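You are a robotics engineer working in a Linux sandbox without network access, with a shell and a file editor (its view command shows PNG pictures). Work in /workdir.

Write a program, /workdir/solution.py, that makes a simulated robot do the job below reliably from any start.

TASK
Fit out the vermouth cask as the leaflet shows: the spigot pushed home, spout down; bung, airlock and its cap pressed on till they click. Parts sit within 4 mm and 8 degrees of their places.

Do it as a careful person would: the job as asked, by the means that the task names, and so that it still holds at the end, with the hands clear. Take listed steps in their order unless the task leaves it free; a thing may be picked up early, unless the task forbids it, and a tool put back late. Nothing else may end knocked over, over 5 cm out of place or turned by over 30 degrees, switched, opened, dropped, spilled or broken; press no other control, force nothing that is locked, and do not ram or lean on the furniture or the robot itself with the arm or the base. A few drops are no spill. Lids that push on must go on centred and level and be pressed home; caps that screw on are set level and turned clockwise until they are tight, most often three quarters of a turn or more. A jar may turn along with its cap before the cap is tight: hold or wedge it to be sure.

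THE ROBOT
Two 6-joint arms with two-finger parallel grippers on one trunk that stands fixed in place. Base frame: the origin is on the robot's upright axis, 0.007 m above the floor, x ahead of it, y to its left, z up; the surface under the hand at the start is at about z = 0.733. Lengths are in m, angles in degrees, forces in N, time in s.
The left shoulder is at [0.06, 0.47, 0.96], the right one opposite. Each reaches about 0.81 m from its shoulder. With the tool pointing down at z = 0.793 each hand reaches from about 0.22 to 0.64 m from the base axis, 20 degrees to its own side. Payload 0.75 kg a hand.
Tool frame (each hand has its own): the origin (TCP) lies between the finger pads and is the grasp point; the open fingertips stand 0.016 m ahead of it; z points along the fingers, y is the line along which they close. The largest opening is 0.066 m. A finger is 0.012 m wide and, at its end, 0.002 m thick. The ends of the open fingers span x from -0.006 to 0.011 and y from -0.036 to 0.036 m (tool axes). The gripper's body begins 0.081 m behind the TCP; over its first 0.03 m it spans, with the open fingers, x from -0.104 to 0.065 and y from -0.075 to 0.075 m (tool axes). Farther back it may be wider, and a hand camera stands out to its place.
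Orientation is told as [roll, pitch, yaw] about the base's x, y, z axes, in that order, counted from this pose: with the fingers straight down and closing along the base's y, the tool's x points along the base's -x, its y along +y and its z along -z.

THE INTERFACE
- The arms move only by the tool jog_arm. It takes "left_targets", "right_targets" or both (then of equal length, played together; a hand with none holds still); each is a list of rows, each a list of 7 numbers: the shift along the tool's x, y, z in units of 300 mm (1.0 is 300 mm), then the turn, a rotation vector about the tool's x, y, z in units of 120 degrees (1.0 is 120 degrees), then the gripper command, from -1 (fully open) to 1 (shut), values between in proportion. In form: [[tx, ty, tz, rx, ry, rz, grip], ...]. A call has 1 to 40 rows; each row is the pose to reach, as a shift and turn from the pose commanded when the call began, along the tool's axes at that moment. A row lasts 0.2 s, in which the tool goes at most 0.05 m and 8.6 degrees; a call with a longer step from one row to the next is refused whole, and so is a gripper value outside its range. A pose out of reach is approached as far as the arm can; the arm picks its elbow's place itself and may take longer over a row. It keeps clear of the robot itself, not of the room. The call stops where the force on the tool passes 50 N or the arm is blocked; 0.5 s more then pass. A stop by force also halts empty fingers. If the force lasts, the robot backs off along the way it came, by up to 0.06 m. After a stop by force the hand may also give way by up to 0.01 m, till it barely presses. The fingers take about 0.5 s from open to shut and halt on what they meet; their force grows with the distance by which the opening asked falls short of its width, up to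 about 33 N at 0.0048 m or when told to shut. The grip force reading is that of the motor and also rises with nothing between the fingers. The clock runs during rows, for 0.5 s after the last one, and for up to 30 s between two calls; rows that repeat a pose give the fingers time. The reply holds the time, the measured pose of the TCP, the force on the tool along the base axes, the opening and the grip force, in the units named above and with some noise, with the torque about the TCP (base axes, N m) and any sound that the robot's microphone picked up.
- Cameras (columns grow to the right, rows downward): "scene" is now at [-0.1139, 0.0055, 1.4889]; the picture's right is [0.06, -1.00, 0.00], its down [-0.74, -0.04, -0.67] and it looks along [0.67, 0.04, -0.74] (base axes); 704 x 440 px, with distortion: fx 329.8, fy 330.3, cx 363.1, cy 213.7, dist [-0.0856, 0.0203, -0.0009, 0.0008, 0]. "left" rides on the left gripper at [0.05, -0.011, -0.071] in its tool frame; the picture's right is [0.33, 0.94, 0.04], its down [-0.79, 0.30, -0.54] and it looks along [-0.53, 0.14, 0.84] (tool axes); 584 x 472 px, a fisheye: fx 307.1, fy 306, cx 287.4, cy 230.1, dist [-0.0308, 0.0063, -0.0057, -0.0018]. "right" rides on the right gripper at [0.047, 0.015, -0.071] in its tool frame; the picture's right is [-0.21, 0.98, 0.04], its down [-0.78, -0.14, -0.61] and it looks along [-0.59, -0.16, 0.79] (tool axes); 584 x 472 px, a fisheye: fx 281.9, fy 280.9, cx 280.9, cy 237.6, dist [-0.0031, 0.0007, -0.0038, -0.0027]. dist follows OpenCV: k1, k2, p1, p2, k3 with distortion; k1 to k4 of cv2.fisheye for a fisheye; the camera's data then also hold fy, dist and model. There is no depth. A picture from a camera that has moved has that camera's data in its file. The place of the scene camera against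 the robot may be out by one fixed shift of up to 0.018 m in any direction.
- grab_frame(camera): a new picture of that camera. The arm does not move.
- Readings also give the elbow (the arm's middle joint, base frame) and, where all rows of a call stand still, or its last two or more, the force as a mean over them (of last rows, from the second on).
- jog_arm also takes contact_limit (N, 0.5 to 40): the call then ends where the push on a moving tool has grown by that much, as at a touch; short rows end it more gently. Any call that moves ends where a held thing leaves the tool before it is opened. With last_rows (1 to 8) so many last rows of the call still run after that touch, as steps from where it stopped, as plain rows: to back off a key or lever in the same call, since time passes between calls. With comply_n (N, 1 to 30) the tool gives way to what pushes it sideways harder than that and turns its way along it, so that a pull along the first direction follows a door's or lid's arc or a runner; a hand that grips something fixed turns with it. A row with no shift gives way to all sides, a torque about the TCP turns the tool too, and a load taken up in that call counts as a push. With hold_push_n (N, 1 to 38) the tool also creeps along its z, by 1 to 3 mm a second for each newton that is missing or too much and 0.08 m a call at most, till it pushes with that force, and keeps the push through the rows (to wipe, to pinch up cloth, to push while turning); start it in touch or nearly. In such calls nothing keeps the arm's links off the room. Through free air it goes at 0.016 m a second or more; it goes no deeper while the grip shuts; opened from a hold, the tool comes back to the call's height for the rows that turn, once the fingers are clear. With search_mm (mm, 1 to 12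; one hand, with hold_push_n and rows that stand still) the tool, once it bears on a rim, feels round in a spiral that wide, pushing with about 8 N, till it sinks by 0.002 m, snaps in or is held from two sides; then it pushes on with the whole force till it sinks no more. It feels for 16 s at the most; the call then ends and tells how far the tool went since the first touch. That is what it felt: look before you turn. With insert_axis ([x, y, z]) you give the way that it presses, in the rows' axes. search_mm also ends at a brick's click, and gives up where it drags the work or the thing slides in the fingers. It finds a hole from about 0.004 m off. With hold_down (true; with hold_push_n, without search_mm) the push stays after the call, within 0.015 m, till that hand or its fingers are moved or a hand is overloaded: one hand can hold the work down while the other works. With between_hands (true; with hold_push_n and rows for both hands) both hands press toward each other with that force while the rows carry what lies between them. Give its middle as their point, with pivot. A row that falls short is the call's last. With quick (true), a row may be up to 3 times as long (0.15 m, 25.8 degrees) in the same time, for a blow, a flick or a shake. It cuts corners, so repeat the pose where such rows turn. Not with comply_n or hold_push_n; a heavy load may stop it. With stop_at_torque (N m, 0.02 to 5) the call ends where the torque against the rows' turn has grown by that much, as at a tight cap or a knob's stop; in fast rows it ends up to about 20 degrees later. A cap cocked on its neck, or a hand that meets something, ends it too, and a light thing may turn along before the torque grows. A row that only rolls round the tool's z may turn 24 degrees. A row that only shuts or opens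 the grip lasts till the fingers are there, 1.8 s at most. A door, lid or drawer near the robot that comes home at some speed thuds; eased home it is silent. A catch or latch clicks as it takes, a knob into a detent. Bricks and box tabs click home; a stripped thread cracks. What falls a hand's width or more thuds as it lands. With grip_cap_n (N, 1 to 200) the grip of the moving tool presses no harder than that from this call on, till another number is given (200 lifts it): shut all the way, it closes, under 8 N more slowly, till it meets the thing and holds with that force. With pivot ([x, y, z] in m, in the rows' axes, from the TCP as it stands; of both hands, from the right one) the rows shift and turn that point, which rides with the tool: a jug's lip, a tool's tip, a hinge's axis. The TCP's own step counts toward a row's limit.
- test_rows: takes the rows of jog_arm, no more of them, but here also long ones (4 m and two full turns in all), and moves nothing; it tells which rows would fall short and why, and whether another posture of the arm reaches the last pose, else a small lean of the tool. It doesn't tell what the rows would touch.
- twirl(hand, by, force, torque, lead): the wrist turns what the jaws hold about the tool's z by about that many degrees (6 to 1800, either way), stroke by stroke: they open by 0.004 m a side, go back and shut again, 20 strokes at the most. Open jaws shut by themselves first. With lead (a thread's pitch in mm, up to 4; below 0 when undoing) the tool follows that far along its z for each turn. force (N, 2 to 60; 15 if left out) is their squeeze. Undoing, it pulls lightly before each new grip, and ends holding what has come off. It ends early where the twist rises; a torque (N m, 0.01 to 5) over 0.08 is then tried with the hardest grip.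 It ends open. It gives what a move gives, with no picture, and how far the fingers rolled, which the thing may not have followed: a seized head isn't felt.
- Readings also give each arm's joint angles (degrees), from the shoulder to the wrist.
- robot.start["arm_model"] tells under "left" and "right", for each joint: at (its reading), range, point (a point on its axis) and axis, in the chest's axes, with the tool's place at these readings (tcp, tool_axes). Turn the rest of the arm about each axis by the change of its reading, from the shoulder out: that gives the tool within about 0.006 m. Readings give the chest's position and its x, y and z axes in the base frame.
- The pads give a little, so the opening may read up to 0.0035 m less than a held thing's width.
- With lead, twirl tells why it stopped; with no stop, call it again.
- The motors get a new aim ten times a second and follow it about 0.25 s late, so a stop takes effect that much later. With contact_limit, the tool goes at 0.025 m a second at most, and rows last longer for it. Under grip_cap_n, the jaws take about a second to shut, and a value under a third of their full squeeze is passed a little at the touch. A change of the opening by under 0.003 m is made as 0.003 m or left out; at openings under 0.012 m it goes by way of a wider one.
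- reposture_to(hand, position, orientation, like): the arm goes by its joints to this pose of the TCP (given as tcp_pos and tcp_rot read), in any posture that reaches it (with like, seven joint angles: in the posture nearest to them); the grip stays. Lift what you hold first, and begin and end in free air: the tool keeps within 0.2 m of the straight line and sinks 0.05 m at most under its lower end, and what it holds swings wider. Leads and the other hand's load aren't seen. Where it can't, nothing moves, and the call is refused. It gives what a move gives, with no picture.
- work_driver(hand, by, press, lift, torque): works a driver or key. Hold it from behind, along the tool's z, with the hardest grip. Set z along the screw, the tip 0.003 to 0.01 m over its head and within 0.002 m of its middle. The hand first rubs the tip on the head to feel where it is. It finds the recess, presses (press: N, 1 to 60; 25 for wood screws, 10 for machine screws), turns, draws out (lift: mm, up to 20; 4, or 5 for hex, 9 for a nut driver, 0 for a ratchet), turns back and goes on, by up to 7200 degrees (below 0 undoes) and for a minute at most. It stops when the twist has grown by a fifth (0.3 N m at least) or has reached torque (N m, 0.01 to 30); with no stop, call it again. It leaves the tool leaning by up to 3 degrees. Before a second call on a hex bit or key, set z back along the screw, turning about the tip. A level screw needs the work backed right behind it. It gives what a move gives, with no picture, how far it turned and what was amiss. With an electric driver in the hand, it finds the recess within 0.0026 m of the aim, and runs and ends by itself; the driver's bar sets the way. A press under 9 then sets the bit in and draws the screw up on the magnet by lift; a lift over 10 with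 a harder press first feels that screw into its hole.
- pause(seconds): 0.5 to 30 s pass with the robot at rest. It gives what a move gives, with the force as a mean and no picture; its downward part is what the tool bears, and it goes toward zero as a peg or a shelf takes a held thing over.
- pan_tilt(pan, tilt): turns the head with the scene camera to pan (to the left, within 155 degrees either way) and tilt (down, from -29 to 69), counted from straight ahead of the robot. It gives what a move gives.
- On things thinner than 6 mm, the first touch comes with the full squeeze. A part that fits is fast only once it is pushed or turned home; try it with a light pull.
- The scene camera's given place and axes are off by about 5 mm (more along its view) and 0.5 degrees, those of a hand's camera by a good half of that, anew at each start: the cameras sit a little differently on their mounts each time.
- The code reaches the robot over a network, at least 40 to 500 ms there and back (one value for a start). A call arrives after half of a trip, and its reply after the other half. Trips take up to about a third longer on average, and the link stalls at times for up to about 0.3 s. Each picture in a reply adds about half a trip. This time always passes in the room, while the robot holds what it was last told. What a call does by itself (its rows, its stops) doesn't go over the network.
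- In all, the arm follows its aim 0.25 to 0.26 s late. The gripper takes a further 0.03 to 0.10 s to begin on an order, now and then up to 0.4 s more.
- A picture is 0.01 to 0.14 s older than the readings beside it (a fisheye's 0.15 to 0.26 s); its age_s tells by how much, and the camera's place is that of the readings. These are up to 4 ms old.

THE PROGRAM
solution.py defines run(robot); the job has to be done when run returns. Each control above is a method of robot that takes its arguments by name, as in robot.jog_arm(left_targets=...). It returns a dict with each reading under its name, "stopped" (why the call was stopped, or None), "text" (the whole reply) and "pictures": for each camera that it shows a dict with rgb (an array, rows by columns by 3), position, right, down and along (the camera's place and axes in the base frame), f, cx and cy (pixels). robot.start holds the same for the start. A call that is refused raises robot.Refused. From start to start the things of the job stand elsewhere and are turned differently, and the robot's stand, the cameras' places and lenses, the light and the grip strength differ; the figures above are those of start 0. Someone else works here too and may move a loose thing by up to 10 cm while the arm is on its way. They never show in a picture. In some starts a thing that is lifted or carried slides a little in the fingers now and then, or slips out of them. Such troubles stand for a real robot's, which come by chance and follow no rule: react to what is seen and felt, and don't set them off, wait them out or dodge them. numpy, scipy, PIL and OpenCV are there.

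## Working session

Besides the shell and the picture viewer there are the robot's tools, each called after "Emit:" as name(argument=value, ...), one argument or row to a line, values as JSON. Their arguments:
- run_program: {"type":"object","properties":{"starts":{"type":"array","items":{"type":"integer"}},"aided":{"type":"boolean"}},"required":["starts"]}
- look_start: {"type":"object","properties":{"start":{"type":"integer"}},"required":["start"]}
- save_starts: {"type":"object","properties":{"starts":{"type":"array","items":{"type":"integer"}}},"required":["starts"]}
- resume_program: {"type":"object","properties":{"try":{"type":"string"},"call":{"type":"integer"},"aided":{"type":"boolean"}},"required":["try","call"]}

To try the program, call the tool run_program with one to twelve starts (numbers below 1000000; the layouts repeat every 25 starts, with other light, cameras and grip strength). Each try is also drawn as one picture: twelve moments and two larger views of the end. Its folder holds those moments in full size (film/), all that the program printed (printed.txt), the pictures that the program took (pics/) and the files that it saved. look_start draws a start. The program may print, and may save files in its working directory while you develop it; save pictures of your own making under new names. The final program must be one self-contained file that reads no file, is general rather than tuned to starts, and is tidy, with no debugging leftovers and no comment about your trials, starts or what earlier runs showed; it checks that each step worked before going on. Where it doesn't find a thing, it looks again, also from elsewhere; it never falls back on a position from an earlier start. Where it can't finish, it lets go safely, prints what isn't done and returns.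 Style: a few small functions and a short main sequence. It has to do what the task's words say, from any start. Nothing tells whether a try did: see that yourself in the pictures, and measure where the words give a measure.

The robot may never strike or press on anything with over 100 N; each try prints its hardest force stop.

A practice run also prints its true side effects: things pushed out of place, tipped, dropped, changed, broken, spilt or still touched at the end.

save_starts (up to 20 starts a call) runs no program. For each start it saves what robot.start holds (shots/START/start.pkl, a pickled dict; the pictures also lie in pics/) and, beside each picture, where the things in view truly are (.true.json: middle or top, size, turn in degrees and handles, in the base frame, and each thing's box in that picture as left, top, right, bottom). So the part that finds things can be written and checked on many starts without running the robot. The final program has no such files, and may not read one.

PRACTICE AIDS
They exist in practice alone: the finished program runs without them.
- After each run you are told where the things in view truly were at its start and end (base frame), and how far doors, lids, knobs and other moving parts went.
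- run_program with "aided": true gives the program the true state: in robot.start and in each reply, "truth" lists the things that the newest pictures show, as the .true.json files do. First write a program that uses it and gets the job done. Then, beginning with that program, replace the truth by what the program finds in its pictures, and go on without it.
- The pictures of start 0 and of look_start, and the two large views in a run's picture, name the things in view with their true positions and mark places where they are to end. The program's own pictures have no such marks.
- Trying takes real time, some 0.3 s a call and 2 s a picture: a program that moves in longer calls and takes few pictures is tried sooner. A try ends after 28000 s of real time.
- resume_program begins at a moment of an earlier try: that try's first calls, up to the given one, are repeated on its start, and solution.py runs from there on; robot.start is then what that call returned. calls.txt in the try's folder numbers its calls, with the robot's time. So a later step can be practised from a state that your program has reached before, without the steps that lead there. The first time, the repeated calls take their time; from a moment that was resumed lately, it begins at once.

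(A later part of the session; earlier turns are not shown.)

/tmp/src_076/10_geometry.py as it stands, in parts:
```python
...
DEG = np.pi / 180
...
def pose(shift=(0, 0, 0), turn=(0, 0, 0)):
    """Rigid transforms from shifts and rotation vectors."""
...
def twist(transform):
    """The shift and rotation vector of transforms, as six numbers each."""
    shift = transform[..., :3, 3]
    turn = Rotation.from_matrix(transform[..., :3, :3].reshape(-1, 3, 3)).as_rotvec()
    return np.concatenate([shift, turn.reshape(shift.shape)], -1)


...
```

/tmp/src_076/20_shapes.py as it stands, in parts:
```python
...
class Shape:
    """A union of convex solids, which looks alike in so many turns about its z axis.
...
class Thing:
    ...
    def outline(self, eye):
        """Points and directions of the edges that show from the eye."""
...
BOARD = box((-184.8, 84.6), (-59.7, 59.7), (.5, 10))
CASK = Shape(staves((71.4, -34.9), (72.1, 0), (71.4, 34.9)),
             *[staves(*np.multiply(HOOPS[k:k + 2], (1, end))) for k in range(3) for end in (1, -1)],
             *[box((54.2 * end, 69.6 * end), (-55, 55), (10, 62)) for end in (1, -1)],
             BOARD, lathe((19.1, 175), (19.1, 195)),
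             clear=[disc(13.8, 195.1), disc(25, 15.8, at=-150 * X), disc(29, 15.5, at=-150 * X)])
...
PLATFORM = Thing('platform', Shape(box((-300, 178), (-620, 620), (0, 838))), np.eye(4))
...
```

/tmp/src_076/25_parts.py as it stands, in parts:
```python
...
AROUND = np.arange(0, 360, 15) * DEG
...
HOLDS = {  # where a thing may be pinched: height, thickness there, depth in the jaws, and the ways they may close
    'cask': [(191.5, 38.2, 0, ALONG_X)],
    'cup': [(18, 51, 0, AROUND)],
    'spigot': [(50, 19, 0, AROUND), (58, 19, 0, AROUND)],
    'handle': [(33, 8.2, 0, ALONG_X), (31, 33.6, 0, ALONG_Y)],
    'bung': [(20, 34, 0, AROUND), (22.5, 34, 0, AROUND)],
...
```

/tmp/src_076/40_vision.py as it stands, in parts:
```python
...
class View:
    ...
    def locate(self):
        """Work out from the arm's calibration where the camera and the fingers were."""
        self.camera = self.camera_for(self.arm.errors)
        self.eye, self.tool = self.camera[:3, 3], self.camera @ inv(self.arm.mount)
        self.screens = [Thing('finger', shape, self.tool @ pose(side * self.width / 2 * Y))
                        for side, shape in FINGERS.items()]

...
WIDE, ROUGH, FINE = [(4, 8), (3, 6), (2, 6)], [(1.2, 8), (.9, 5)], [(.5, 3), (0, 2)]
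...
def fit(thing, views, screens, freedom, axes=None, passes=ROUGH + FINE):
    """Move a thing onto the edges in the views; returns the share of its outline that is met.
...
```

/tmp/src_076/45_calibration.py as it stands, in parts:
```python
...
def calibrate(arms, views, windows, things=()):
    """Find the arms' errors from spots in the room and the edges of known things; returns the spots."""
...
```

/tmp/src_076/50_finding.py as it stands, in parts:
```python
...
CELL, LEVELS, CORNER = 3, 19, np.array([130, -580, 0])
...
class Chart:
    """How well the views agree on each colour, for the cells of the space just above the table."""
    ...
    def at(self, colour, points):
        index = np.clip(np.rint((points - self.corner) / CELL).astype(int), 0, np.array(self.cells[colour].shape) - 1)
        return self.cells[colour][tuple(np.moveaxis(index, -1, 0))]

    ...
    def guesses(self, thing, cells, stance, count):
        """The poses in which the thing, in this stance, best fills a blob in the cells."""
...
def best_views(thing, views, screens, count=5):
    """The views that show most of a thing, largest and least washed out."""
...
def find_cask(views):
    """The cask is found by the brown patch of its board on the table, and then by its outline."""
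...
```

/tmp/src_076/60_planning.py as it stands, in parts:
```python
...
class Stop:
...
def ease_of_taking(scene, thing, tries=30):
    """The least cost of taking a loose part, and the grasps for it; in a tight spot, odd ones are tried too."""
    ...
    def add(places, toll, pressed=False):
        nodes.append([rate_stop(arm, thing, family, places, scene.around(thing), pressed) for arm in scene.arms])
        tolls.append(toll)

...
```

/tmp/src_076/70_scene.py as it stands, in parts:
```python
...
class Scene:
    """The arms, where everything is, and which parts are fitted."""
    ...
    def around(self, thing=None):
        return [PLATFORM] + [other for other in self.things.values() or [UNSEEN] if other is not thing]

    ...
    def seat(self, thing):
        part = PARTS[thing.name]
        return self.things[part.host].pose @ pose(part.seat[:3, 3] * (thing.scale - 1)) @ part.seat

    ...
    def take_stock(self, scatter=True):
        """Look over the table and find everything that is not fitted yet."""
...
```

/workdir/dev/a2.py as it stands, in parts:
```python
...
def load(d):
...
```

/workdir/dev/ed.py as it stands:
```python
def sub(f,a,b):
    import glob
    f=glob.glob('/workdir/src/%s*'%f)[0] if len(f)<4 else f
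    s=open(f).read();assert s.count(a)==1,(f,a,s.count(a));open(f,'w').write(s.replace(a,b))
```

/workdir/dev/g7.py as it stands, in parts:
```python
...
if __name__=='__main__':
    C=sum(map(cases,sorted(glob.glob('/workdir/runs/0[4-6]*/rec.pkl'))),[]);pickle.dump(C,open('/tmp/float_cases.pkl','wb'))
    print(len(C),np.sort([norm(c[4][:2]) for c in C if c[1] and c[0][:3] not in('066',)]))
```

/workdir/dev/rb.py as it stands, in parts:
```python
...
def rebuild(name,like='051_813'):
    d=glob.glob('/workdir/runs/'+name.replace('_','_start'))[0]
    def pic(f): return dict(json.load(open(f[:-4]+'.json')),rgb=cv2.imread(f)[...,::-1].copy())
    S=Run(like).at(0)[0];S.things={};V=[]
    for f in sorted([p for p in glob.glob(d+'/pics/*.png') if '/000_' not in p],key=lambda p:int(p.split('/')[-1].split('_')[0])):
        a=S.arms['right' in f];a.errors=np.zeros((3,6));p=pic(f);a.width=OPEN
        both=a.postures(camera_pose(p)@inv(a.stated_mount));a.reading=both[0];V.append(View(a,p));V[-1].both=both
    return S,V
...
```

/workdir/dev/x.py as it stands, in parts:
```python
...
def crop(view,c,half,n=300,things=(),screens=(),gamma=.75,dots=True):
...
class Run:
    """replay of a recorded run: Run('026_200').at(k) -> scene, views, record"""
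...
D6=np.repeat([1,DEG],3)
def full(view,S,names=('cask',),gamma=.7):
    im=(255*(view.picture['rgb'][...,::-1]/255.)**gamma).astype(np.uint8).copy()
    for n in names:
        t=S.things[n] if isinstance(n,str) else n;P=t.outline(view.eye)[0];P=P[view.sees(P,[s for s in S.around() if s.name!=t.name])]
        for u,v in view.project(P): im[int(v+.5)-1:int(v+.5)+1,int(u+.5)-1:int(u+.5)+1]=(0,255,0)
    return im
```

```bash
cd /workdir; cat dev/rb.py; sed -n 1,63p dev/x.py; ls runs/078_start1108/pics | head -50 | tr '\n' ' '
```

```text
# rebuild views of a run without recorder
from x import *
import json
def rebuild(name,like='051_813'):
    d=glob.glob('/workdir/runs/'+name.replace('_','_start'))[0]
    def pic(f): return dict(json.load(open(f[:-4]+'.json')),rgb=cv2.imread(f)[...,::-1].copy())
    S=Run(like).at(0)[0];S.things={};V=[]
    for f in sorted([p for p in glob.glob(d+'/pics/*.png') if '/000_' not in p],key=lambda p:int(p.split('/')[-1].split('_')[0])):
        a=S.arms['right' in f];a.errors=np.zeros((3,6));p=pic(f);a.width=OPEN
        both=a.postures(camera_pose(p)@inv(a.stated_mount));a.reading=both[0];V.append(View(a,p));V[-1].both=both
    return S,V
if __name__=='__main__':
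    S,V=rebuild('050_813');R=Run('051_813').at(1)[0]
    for a,b in zip(S.arms,R.arms): a.errors=b.errors
    for v in V:v.locate()
    S.things=R.things;cases=[]
    for k in(96,116,133,150,167,184,201,221):
        W=V[k:k+16];cask=replace(S.things['cask'],pose=find_cask(W).pose);known=[PLATFORM,cask,S.things['leaflet'],S.things['block']]
        S.things['cask']=cask
        for n in('cup','spigot','handle'): S.things[n]=replace(S.things[n],pose=S.seat(S.things[n]));known.append(S.things[n])
        cases.append((W,known,S.things['bung']))
    pickle.dump(cases,open('/tmp/bung.pkl','wb'))
# dev helpers on top of src/*.py
import os;os.environ["OPENBLAS_NUM_THREADS"]="1"
import glob,pickle,sys,os,time
for _f in sorted(glob.glob('/workdir/src/*.py')): exec(compile(open(_f).read(),_f,'exec'))
np.set_printoptions(precision=1,suppress=True,linewidth=200)
LAY=pickle.load(open('/workdir/dev/layouts.pkl','rb'))
def lay_k(n):
    T=LAY[n%25]['truth'];return sum(T['vermouth cask']['size'])*1e3/(278+144+196)
def lay_cask(t,k):
    return pose([t['centre'][0]*1e3,t['centre'][1]*1e3,t['foot_top_z'][0]*1e3],(t['yaw']+90)*DEG*Z)@pose(46*k*X)
def lay_arms(robot,n):
    A=[Arm(robot,s) for s in('left','right')];L=LAY[n%25]
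    for a,x in zip(A,(L['x'][:12],L['x'][36:48])):
        a.errors=np.array([np.zeros(6),x[:6],np.r_[x[6:9]*1e3,x[9:]]])
    return A
def extra(r): return [l for l in r['text'].split('\n') if not l.startswith(('left','right','chest','head','t:'))]

from plot import grid,panel
def old_views(d,calibrated=True):
    V=pickle.load(open('/workdir/'+d+'/V.pkl','rb'));A={};out=[]
    for v in V:
        s=v['side']
        if s not in A:
            a=A[s]=Arm.__new__(Arm);a.side=s;a.sign=1 if s=='left' else -1;a.shoulder=np.array([60,470*a.sign,960.]);x=(v['x'][:12] if s=='left' else v['x'][36:48])*calibrated
            a.errors=np.array([np.zeros(6),x[:6],np.r_[x[6:9]*1e3,x[9:]]]);a.stated_mount=v['M'].copy();a.stated_mount[:3,3]*=1e3;a.held=None;a.grip=66
        a=A[s];a.reading=v['q'];a.width=v['w']*1e3;w=View(a,v['pic']);w.tag=v['tag'];w.truth={t['name']:t for t in v['truth'] or []};w.other=v.get('other');out.append(w)
    return out
def crop(view,c,half,n=300,things=(),screens=(),gamma=.75,dots=True):
    z=unit(c-view.eye);x=unit(np.cross(z,Z+1e-3*X));y=np.cross(z,x);g=np.linspace(-half,half,n)
    im=cv2.remap(view.picture['rgb'],view.project(c+g[None,:,None]*x+g[:,None,None]*y).astype(np.float32),None,cv2.INTER_CUBIC)[...,::-1]
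    im=(255*(im/255.)**gamma).astype(np.uint8).copy()
    for t in things:
        P,_=t.outline(view.eye)
        if t.name!='finger': P=P[view.sees(P,[s for s in screens if s.name!=t.name])]
        r=P-view.eye;r=r[r@z>0];r=r/(r@z)[:,None]*norm(c-view.eye)
        for u,v in (np.c_[r@x,r@y]+half)/(2*half)*(n-1):
            if 0<=u<n-1 and 0<=v<n-1: im[int(v):int(v)+2,int(u):int(u)+2]=(0,255,0)
    return im
NAMES={'vermouth cask':'cask','wooden spigot':'spigot','spigot handle':'handle','copper drip cup':'cup','airlock float':'float','bored bung':'bung','airlock body':'airlock','airlock cap':'cap','fittings block':'block','tap rest':'rest','leaflet':'leaflet'}
def shape_of(n): return globals()[n.upper()]
def lay_world(n):
    E,k,P=pickle.load(open('/workdir/dev/truths.pkl','rb'))[n%25];T={m:Thing(m,shape_of(m),p,k) for m,p in P.items() if m!='leaflet'}
    a,b,c=np.array(LAY[n%25]['truth']['leaflet']['size'])*1e3
    T['leaflet']=Thing('leaflet',Shape(np.r_[box((-a/2,a/2),(-b/2,b/2),(0,8)),box((-a/2,a/2),(b/2-45,b/2),[c])]),P['leaflet'])
    T['table']=Thing('table',Shape(box((0,1e3),(-1e3,1e3),(-50,0))),pose(T['cask'].pose[2,3]*Z));T['platform']=PLATFORM
    return E,T
def lay_views(n):
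    V=old_views(LAY[n]['dir']);E,T=lay_world(n);V[0].arm.errors,V[8].arm.errors=E
    for v in V:v.locate()
    return V,T
def cal_err(V,E,z=745):
    """per arm: rms/max shift (mm) of table points between the present calibration and E, after a common rigid fit"""
    P=np.stack(np.meshgrid(np.arange(200,660,50.),np.arange(-400,500,50.),[z]),-1).reshape(-1,3);A=[];B=[];S=[]
    for v in V:
        C=v.camera_for(E[v.arm.side=='right']);p=P[v.sees(P)&(norm(P-v.eye,axis=1)<550)];r=apply(inv(C),p)@v.camera[:3,:3].T;d=v.eye+r-p;u=unit(r);M=np.eye(3)-u[:,:,None]*u[:,None]
        A.append(M@np.concatenate([np.tile(np.eye(3),(len(p),1,1)),skew(p)],2));B.append(M@d[...,None]);S+=[v.arm.side]*len(p)
    A=np.concatenate(A).reshape(-1,6);B=np.concatenate(B).ravel();e=norm((B-A@np.linalg.lstsq(A,B)[0]).reshape(-1,3),axis=1);S=np.array(S)
    return np.array([[np.sqrt((e[S==s]**2).mean()),e[S==s].max()] for s in('left','right')]).ravel()
def lay_scene(n):
    st=pickle.load(open('/workdir/dev/stage2.pkl','rb'));s3=pickle.load(open('/workdir/dev/stage3.pkl','rb'));V=old_views(LAY[n]['dir'],False)[:16];S=Scene.__new__(Scene);S.arms=[V[0].arm,V[8].arm]
    V[0].arm.errors,V[8].arm.errors=s3[n][0]
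    for v in V:v.locate();v.arm.load=None
    S.things={k:Thing(k,shape_of(k),*p) for k,p in s3[n][1].items()};S.table_top=pickle.load(open('/workdir/dev/edges.pkl','rb'))[n];S.hull=s3[n][2];S.fitted=set();S.snapped=set();S.corrected=[];S.cask_place=S.things["cask"].pose;S.letdowns=[];return S,V
000_left.json 000_left.png 000_right.json 000_right.png 000_scene.json 000_scene.png 010_left.json 010_left.png 014_left.json 014_left.png 018_left.json 018_left.png 022_left.json 022_left.png 028_left.json 028_left.png 033_left.json 033_left.png 037_left.json 037_left.png 042_left.json 042_left.png 049_right.json 049_right.png 053_right.json 053_right.png 057_right.json 057_right.png 061_right.json 061_right.png 066_right.json 066_right.png 072_right.json 072_right.png 075_right.json 075_right.png 081_right.json 081_right.png 087_left.json 087_left.png 091_left.json 091_left.png 096_left.json 096_left.png 099_left.json 099_left.png 104_left.json 104_left.png 109_left.json 109_left.png 
```

View /workdir/runs/078_start1108/film.png

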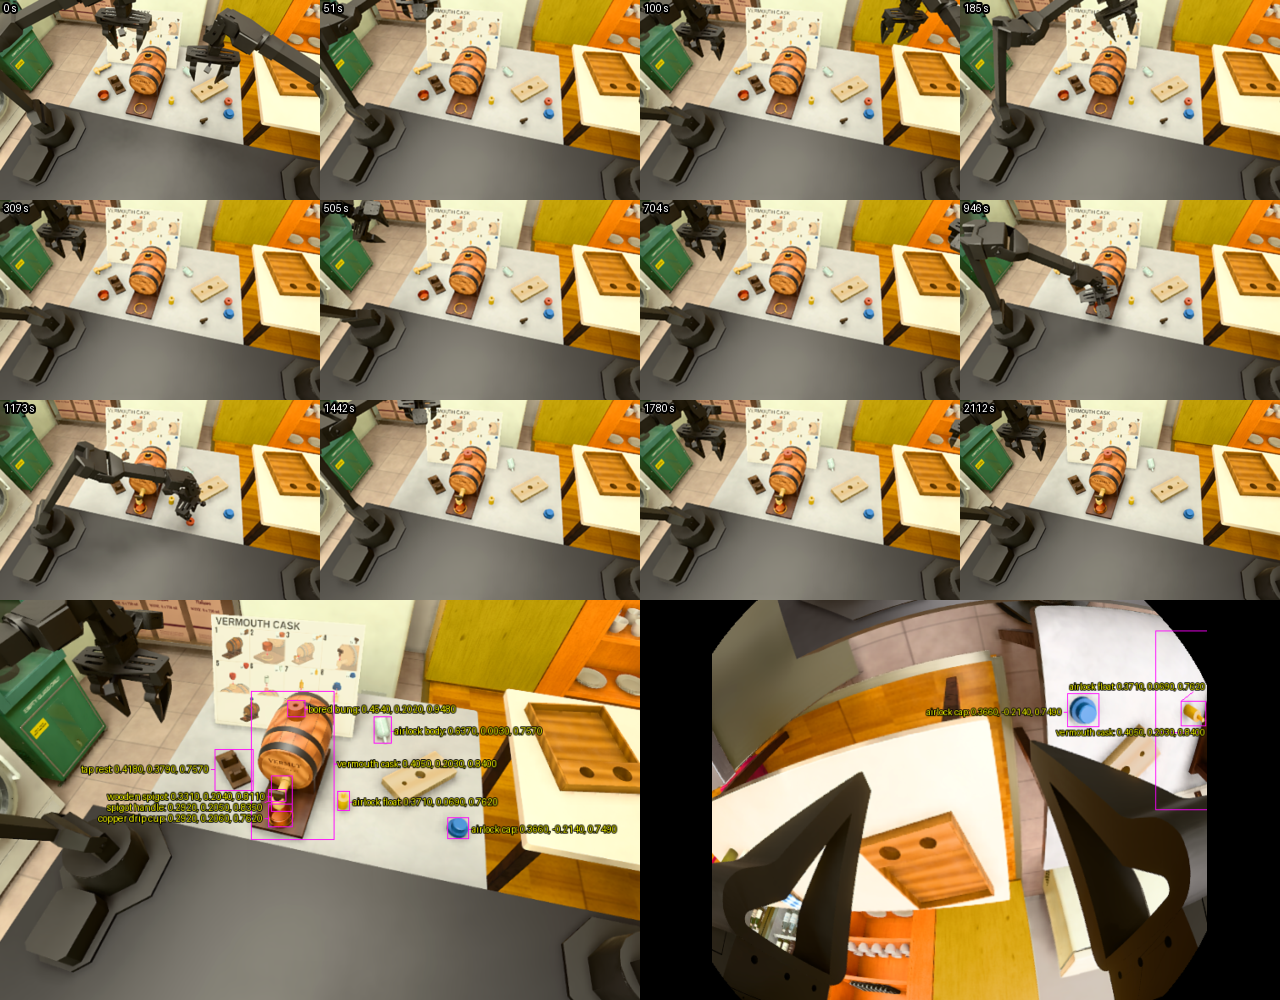

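```bash
cd /workdir/dev; cat > h3.py <<'E'
from rb import *
import x
S,V=rebuild('078_1108','076_1033');print(len(V),''.join(v.arm.side[0] for v in V))
W=V[:16]
calibrate(S.arms,W,np.geomspace(.08,.006,10));spots=calibrate(S.arms,W,np.geomspace(.01,.003,6))
for a in S.arms: print(a.errors/np.array([D6,np.full(6,DEG),D6]))
for v in V: v.locate()
pickle.dump([a.errors for a in S.arms],open('/tmp/e1108.pkl','wb'))
board, chart = Thing('board', Shape(BOARD), np.eye(4)), Chart(W, 740, [PLATFORM])
brown = chart.cells['dark'] + chart.cells['red'] > chart.cells['table'] + chart.cells['shade'] + .05
grey = np.cumsum(chart.cells['table'][..., 1:2] > .3, axis=1)
m=brown & (0 < grey) & (grey < grey[:, -1:])
G = chart.guesses(board, m, pose(-board.middle * X), 3)
for g in G: print(twist(g)/D6)
ims=[chart.cells[c][...,1] for c in('table','shade','dark','red','wood','any')]+[brown[...,1]*1.,m[...,1]*1.]
im=np.vstack([np.hstack(ims[k:k+3]+[np.zeros_like(ims[0])]*(3-len(ims[k:k+3]))) for k in(0,3,6)])
cv2.imwrite('/tmp/m.png',(255*im.clip(0,1)).astype(np.uint8))
cv2.imwrite('/tmp/m2.png',np.vstack([np.hstack([cv2.resize(v.picture['rgb'][...,::-1],None,fx=.6,fy=.6) for v in W[k:k+4]]) for k in range(0,16,4)]))
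E
python h3.py
```

```text
221 llllllllrrrrrrrrllllllllrrrrrrrrllllllllrrrrrrrrllllllllrrrrrrrrllllllllrrrrrrrrllllllllrrrrrrrrllllllllllllllllllllrrrllllllllllllllrrrrrrrrllllllllrrrrrrrrllllllllrrrrrrrrllllllllrrrrrrrrllllllllrrrrrrrrllllllllrrrrrrrr
[[-0.7  1.  -0.7 -0.   0.2 -0.1]
 [-0.1 -0.2 -0.3  1.5  0.3 -0.4]
 [-1.3  0.6 -0.6  0.   0.   0. ]]
[[ 0.7 -1.   0.7  0.1 -0.2 -0.1]
 [-0.2  0.2 -0.1  1.8 -0.8 -5. ]
 [ 1.1 -2.7  1.9  0.2  0.7  0.3]]
[405.  200.  740.    0.    0.   -3.4]
[305.  206.  740.    0.    0.  176.6]
[ 543.  -141.7  740.     0.     0.   -40.8]
[464.  -85.3 740.    0.    0.  139.2]
[ 516.1 -310.   740.     0.     0.     0. ]
[ 415.9 -331.   740.     0.     0.   180. ]
```

View /tmp/m.png

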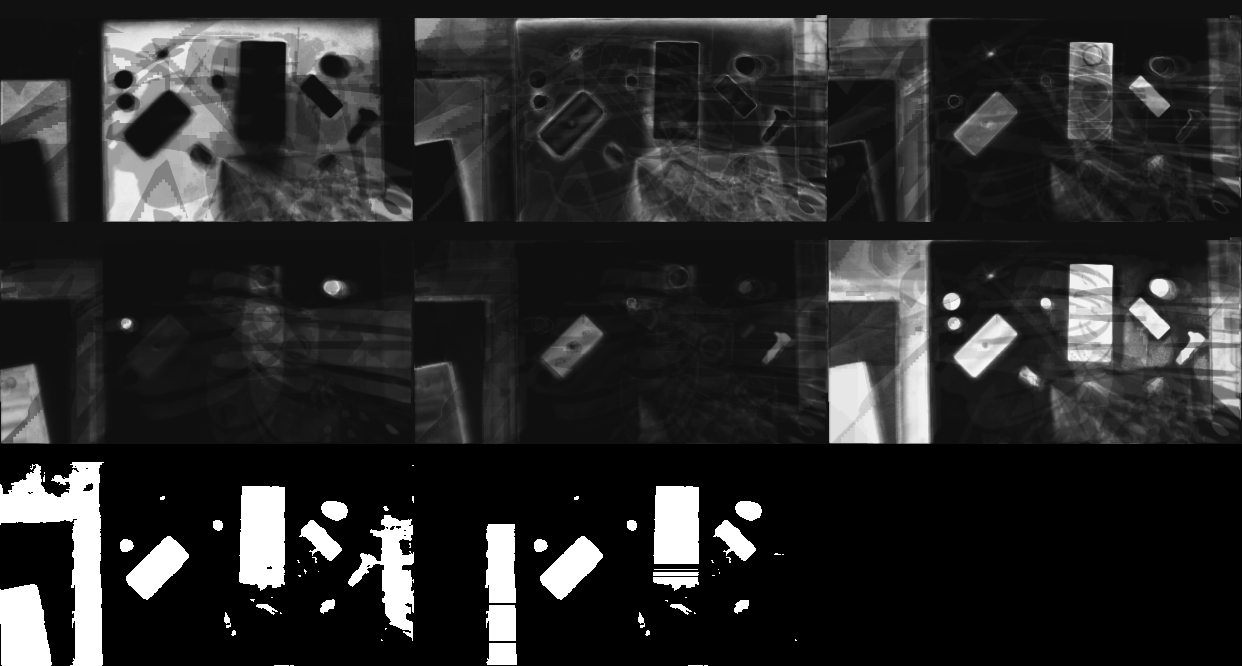

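View /tmp/m2.png

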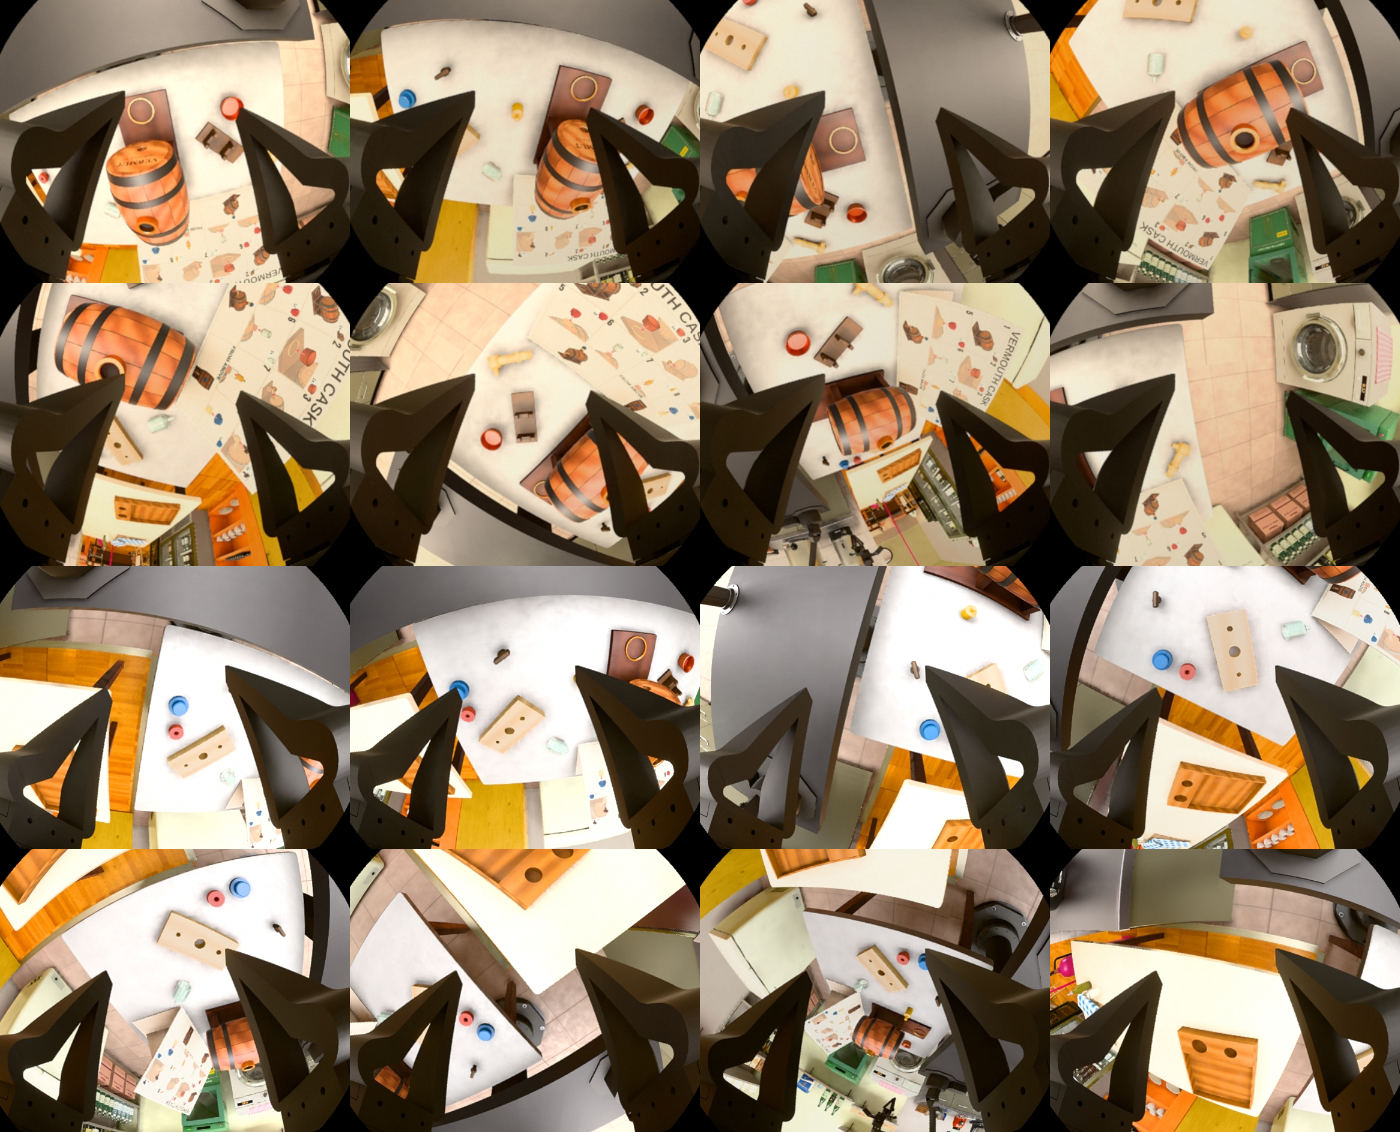

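```bash
cd /workdir/dev; cat > h4.py <<'E'
from rb import *
import x
from multiprocessing import Pool
S,V=rebuild('078_1108','076_1033')
for a,e in zip(S.arms,pickle.load(open('/tmp/e1108.pkl','rb'))): a.errors=e
for v in V: v.locate()
s=''.join(v.arm.side[0] for v in V);K=[m.start() for m in re.finditer('l{8}r{8}',s)]
def job(k):
    W=V[k:k+16]
    board, chart = Thing('board', Shape(BOARD), np.eye(4)), Chart(W, 740, [PLATFORM])
    brown = chart.cells['dark'] + chart.cells['red'] > chart.cells['table'] + chart.cells['shade'] + .05
    grey = np.cumsum(chart.cells['table'][..., 1:2] > .3, axis=1)
    m=brown & (0 < grey) & (grey < grey[:, -1:])
    G = chart.guesses(board, m, pose(-board.middle * X), 3)
    options = [Thing('cask', CASK, guess @ pose(ahead * X)) for guess, ahead in product(G[:2], range(-60, 61, 30))]
    sc=[fit(o, W, [PLATFORM], (20, 20, 10, 0, 0, 10, .06), passes=WIDE + ROUGH + FINE) for o in options]
    b=options[np.argmax(sc)]
    print(k,[(twist(g)/D6)[[0,1,5]] for g in G[:2]],np.array(sc)*100//1,twist(b.pose)/D6,'%.2f'%b.scale,flush=True)
    return np.hstack([chart.cells['table'][...,1],m[...,1]])
ims=Pool(2).map(job,K,1)
cv2.imwrite('/tmp/m.png',(255*np.vstack([np.hstack(ims[k:k+2]) for k in range(0,12,2)]).clip(0,1)).astype(np.uint8))
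E
python h4.py
```

```text
16 [array([ 455. , -319. ,  176.6]), array([ 555. , -325. ,   -3.4])] [11. 11. 12. 12. 13. 14. 12. 14. 13. 12.] [ 504.4 -312.5  719.9   -0.    -0.    -3. ] 1.08
0 [array([405. , 200. ,  -3.4]), array([305. , 206. , 176.6])] [17. 17. 20. 72. 72. 23. 23. 18. 19. 13.] [454.6 205.4 736.    0.    0.   -1. ] 1.07
32 [array([ 455.3, -313.1,  173.2]), array([ 554.7, -324.9,   -6.8])] [12. 12. 12. 11. 13. 17. 15. 15. 14. 15.] [ 513.8 -308.7  719.2   -0.    -0.    -1.2] 1.11
48 [array([ 457.9, -310. ,  180. ]), array([ 558.1, -328. ,    0. ])] [13. 12. 13. 10. 13. 11. 12. 11. 11. 13.] [ 639.1 -339.8  724.4   -0.    -0.     0.2] 1.07
64 [array([ 558.1, -325. ,    0. ]), array([ 457.9, -319. ,  180. ])] [13. 12. 12. 14. 15. 13. 13. 15. 14. 15.] [ 398.6 -329.3  746.5    0.     0.  -179.2] 1.01
80 [array([ 457.9, -331. ,  180. ]), array([ 558.1, -313. ,    0. ])] [13. 13. 12. 13. 13. 11. 13. 12. 12. 12.] [ 479.2 -325.5  750.1   -0.    -0.  -175.6] 1.08
125 [array([ 658.9, -331. ,  180. ]), array([ 759.1, -307. ,    0. ])] [17. 18. 14. 13. 12. 16. 16. 18. 20. 19.] [ 797.3 -322.3  734.2    0.    -0.     1.2] 0.89
141 [array([ 561. , -325. ,    3.4]), array([ 461. , -319. , -176.6])] [11. 14. 13. 12. 12. 12. 14. 12. 13. 12.] [ 492.2 -317.   733.7    0.     0.  -172.3] 1.11
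157 [array([ 525.1, -310. ,    0. ]), array([ 421.9, -331. ,  180. ])] [12. 12. 15. 14. 13. 12. 13. 12. 12. 10.] [ 533.7 -302.9  739.1    0.     0.    -4.1] 0.96
173 [array([ 497.3, -324.9, -173.2]), array([ 596.7, -313.1,    6.8])] [13. 14. 14. 14. 12. 14. 13. 10. 13. 12.] [ 535.5 -319.9  736.8   -0.    -0.  -167.3] 0.93
189 [array([ 455. , -331. , -176.6]), array([ 555. , -325. ,    3.4])] [11. 11. 12. 11. 12. 12. 13. 12. 13. 14.] [ 624.1 -324.4  746.3    0.     0.     1. ] 0.97
205 [array([ 555. , -325. ,   -3.4]), array([ 455. , -310. ,  176.6])] [13. 13. 11. 13. 13. 12. 11. 11. 11. 11.] [ 531.1 -328.2  738.2    0.     0.   -13.4] 1.00
```

View /tmp/m.png

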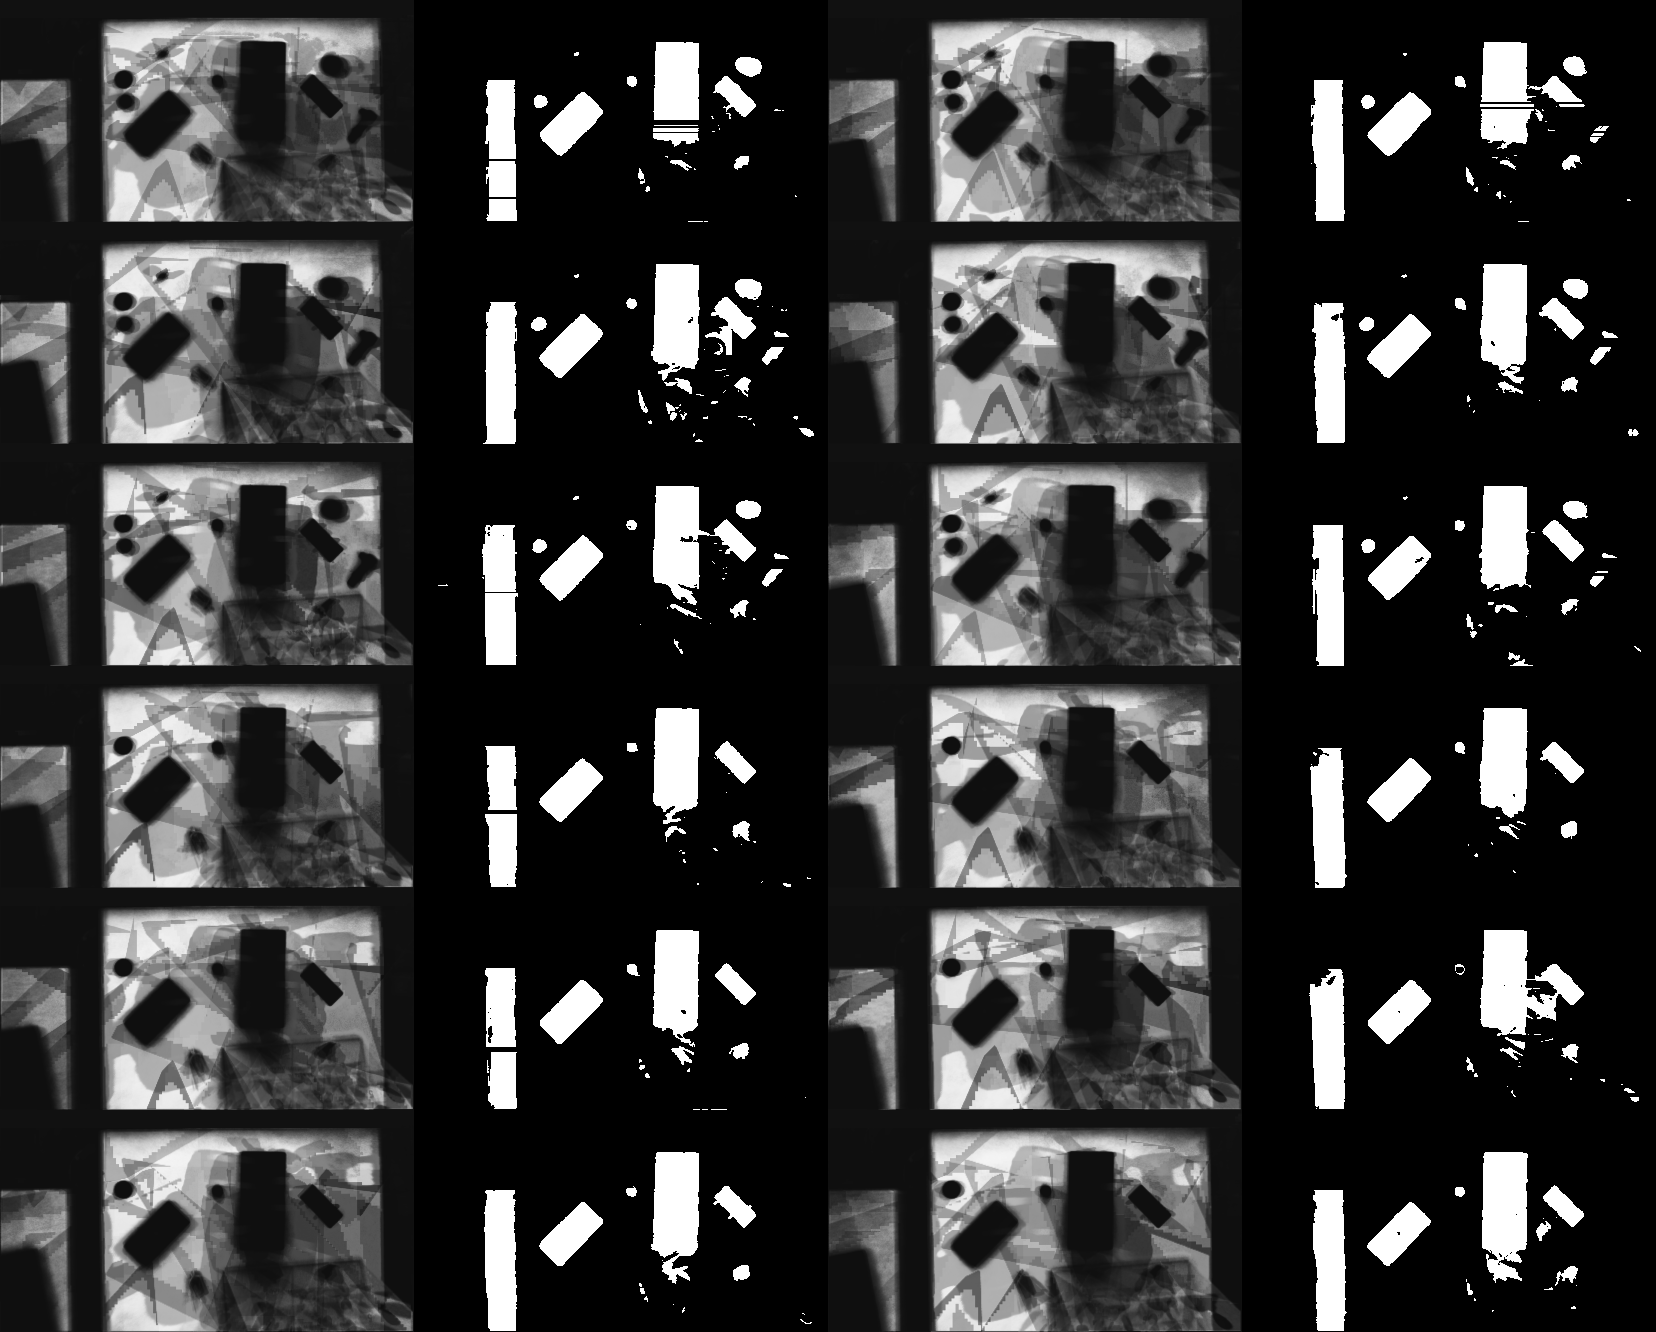

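```bash
cd /workdir/dev; cat > h5.py <<'E'
from rb import *
from multiprocessing import Pool
def masks(W):
    c=Chart(W,740,[PLATFORM]).cells
    return np.packbits(c['dark']+c['red']>c['table']+c['shade']+.05),c['table'][...,1].astype(np.float16)
def job(d):
    out=[]
    try:
        R=Run(d.split('/')[-1])
        for k,r in enumerate(R.rec[:-1]):
            if r['kind']=='survey' and R.rec[k+1]['kind']=='stock' and len(out)<2:
                S,V,_=R.at(k);n=R.rec[k+1]
                for a,e in zip(S.arms,n['arms']): a.errors=e['errors']
                for v in V: v.locate()
                out.append((R.name,k,n['things']['cask'],*masks(V)))
    except Exception as e: print(d,repr(e)[:80])
    return out
D=[d for d in sorted(glob.glob('/workdir/runs/0[4-7]*')) if os.path.exists(d+'/rec.pkl') and os.path.exists(d+'/pics/000_left.png')]
print(len(D))
O=sum(Pool(2).map(job,D,1),[])
S,V=rebuild('078_1108','076_1033')
for a,e in zip(S.arms,pickle.load(open('/tmp/e1108.pkl','rb'))): a.errors=e
for v in V: v.locate()
s=''.join(v.arm.side[0] for v in V)
O+=[('1108',m.start(),(pose((454.6,205.4,736),-DEG*Z),1.07),*masks(V[m.start():m.end()])) for m in re.finditer('l{8}r{8}',s)]
pickle.dump(O,open('/tmp/masks.pkl','wb'));print(len(O))
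E
time python h5.py 2>&1 | tail -20; cat stress.py
```

```text
154
229
# stress.py a b : mock runs with shuffled parts (seeds a..b)
from mock import *
import mock
def shuffle(seed):
    def prep(S):
        R=np.random.default_rng(seed);names=list(PARTS);spots=[S.things[n].middle for n in names];level=S.things['table'].pose[2,3]
        placed=[PLATFORM]+[t for n,t in S.things.items() if n not in PARTS and n!='table'];note=[]
        for n,i in zip(names,R.permutation(7)):
            t=S.things[n];st=sorted(stances(t),key=lambda s:round(abs(s[2,2]-PARTS[n].stands)))
            k=R.integers(len(st)) if R.random()<(.5 if n=='spigot' else .12*(seed<1000)) else 0
            for sp in np.linspace(25,120,200):
                t.pose=pose((*(spots[i][:2]+R.normal(0,sp,2)),level),R.uniform(0,6.3)*Z)@st[k]
                if overhang(t.middle,S.hull)<10 and min(o.distance(t.place(t.shape.corners)).min() for o in placed)>15: break
            placed.append(t)
            if k: note.append('%s%s'%(n[:3],st[k][2,:3].round(1)))
        S.note='seed %d '%seed+' '.join(note);prep.S=S
    return prep
def one(seed):
    L=sorted(LAY);p=shuffle(seed)
    import io,contextlib;buf=io.StringIO()
    with contextlib.redirect_stdout(buf):
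        try: job(L[seed%len(L)],p)
        except Exception: print('CRASH',traceback.format_exc()[-400:])
    print(p.S.note,'::',buf.getvalue().strip(),flush=True)
if __name__=='__main__':
    a=[int(v) for v in sys.argv[1:]];Pool(2).map(one,range(*a) if len(a)==2 else a,1)
real	2m59.507s
user	5m0.733s
sys	0m15.830s
```

```bash
cd /workdir/dev; cat > h6.py <<'E'
from x import *
from multiprocessing import Pool
import collections
O=pickle.load(open('/tmp/masks.pkl','rb'));B=Shape(BOARD)
C=Chart.__new__(Chart);C.corner=CORNER+740*Z
SC=(1,1.06,1.1,1.15)
def job(o):
    name,k,(P,sc),bits,table=o
    brown=np.unpackbits(bits)[:222*414*19].reshape(222,414,19)>0;grey=np.cumsum(table[...,None]>.3,axis=1);m=brown&(0<grey)&(grey<grey[:,-1:]);out=[]
    for s in SC:
        b=Thing('board',B,np.eye(4),s);G=C.guesses(b,m,pose(-b.middle*X),5)
        e=np.abs(twist(inv(P)@np.array(G))/D6)[:,[0,1,5]];ok=(e<[70,25,15]).all(1)
        out.append((ok.argmax()//2,*e[ok.argmax()]) if ok.any() else (9,0,0,0))
    return out
R=np.array(Pool(2).map(job,O))
for i,s in enumerate(SC): print(s,sorted(collections.Counter(R[:,i,0].astype(int).tolist()).items()),'err p90',np.percentile(R[:,i,1:],90,axis=0),'max',R[:,i,1:].max(0))
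for o,r in zip(O,R):
    if r[:,0].max()>0: print(o[0],o[1],'%.2f'%o[2][1],r[:,0].astype(int))
E
time python h6.py
```

```text
1 [(0, 212), (1, 4), (2, 5), (3, 8)] err p90 [13.6  5.6  2.9] max [46.4 13.9  6.4]
1.06 [(0, 228), (4, 1)] err p90 [18.7  4.6  3.4] max [45.6 11.2  6.6]
1.1 [(0, 228), (3, 1)] err p90 [23.3  6.8  3.6] max [43.6 19.1  9.6]
1.15 [(0, 228), (3, 1)] err p90 [29.3  7.6  4. ] max [47.2 16.3  8.7]
040_517 64 1.07 [1 0 0 0]
041_506 28 1.05 [1 0 0 0]
043_513 42 1.04 [1 0 0 0]
048_733 0 1.07 [3 4 3 3]
076_1031 0 1.05 [1 0 0 0]
1108 0 1.07 [3 0 0 0]
1108 16 1.07 [3 0 0 0]
1108 32 1.07 [2 0 0 0]
1108 48 1.07 [3 0 0 0]
1108 64 1.07 [2 0 0 0]
1108 80 1.07 [2 0 0 0]
1108 125 1.07 [3 0 0 0]
1108 141 1.07 [3 0 0 0]
1108 157 1.07 [2 0 0 0]
1108 173 1.07 [2 0 0 0]
1108 189 1.07 [3 0 0 0]
1108 205 1.07 [3 0 0 0]
real	5m8.779s
user	9m42.085s
sys	0m15.202s
```

```bash
cd /workdir/dev; cat > h2.py <<'E'
from ed import sub
sub('50','''def find_cask(views):
    """The cask is found by the brown patch of its board on the table, and then by its outline."""
    board, chart = Thing('board', Shape(BOARD), np.eye(4)), Chart(views, 740, [PLATFORM])''','''def find_cask(views, *hints):
    """The cask is found by its outline, at the hints or where a brown patch on the table may be its board."""
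    board, chart = Thing('board', Shape(BOARD), np.eye(4), 1.07), Chart(views, 740, [PLATFORM])''')
sub('50','''    guesses = chart.guesses(board, brown & (0 < grey) & (grey < grey[:, -1:]), pose(-board.middle * X), 3)
''','''    guesses = [*hints, *chart.guesses(board, brown & (0 < grey) & (grey < grey[:, -1:]), pose(-board.middle * X), 5)]
''')
sub('70',"find_cask(views).pose)","find_cask(views, self.things['cask'].pose).pose)")
E
python h2.py
cat > h7.py <<'E'
from rb import *
import x
S,V=rebuild('078_1108','076_1033');R=Run('076_1033').at(1)[0]
W=V[:16];S.things={};S.fitted=set()
Scene.survey=lambda s,scatter:W
t0=time.time();S.take_stock();print(time.time()-t0,{n:t.middle for n,t in S.things.items()})
for n in('cup','spigot','handle','bung'): t=S.things[n];t.pose=S.seat(t);S.fitted.add(t)
t.snapped=True
W=V[189:205];S.take_stock();t=S.things['airlock'];print(t.middle,t.pose[:3,2])
pickle.dump(({n:(t.pose,t.scale) for n,t in S.things.items()},S.table_top,[a.errors for a in S.arms]),open('/tmp/s1108.pkl','wb'))
cv2.imwrite('/tmp/m.png',np.hstack([crop(v,t.middle,70,260,[t]) for v in best_views(t,W,S.around(t))]))
print(ease_of_taking(S,t)[0])
HOLDS['airlock']+=[(7,7.6,0,AROUND)]
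print(ease_of_taking(S,t)[0])
E
python h7.py
```

```text
159.1611647605896 {'cask': array([405.7, 206.8, 842.1]), 'leaflet': array([668.4, 303.2, 867.7]), 'table': array([500.,   0., 712.]), 'block': array([ 498.5, -108.7,  748.4]), 'rest': array([418.6, 383.8, 758.6]), 'cup': array([325. , 414.6, 749.4]), 'spigot': array([503.6, 496.2, 750.7]), 'handle': array([291.5, -92.3, 758.1]), 'bung': array([ 432.9, -203.5,  750.9]), 'float': array([372.9,  72.5, 764. ]), 'cap': array([ 367.7, -210.1,  750.9]), 'airlock': array([594.2,  29.1, 756.9])}Traceback (most recent call last):
  File "/workdir/dev/h7.py", line 9, in <module>
    W=V[189:205];S.take_stock();t=S.things['airlock'];print(t.middle,t.pose[:3,2])
                 ~~~~~~~~~~~~^^
  File "/workdir/src/70_scene.py", line 103, in take_stock
    self.update(self.things['cask'], find_cask(views, self.things['cask'].pose).pose)
                                     ~~~~~~~~~^^^^^^^^^^^^^^^^^^^^^^^^^^^^^^^^^
  File "/workdir/src/50_finding.py", line 147, in find_cask
    return best_fit(options, views, [PLATFORM], (20, 20, 10, 0, 0, 10, .06), least=.45)
  File "/workdir/src/50_finding.py", line 122, in best_fit
    raise Setback(f'the {options[0].name} was not found')
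x.Setback: the cask was not found
```

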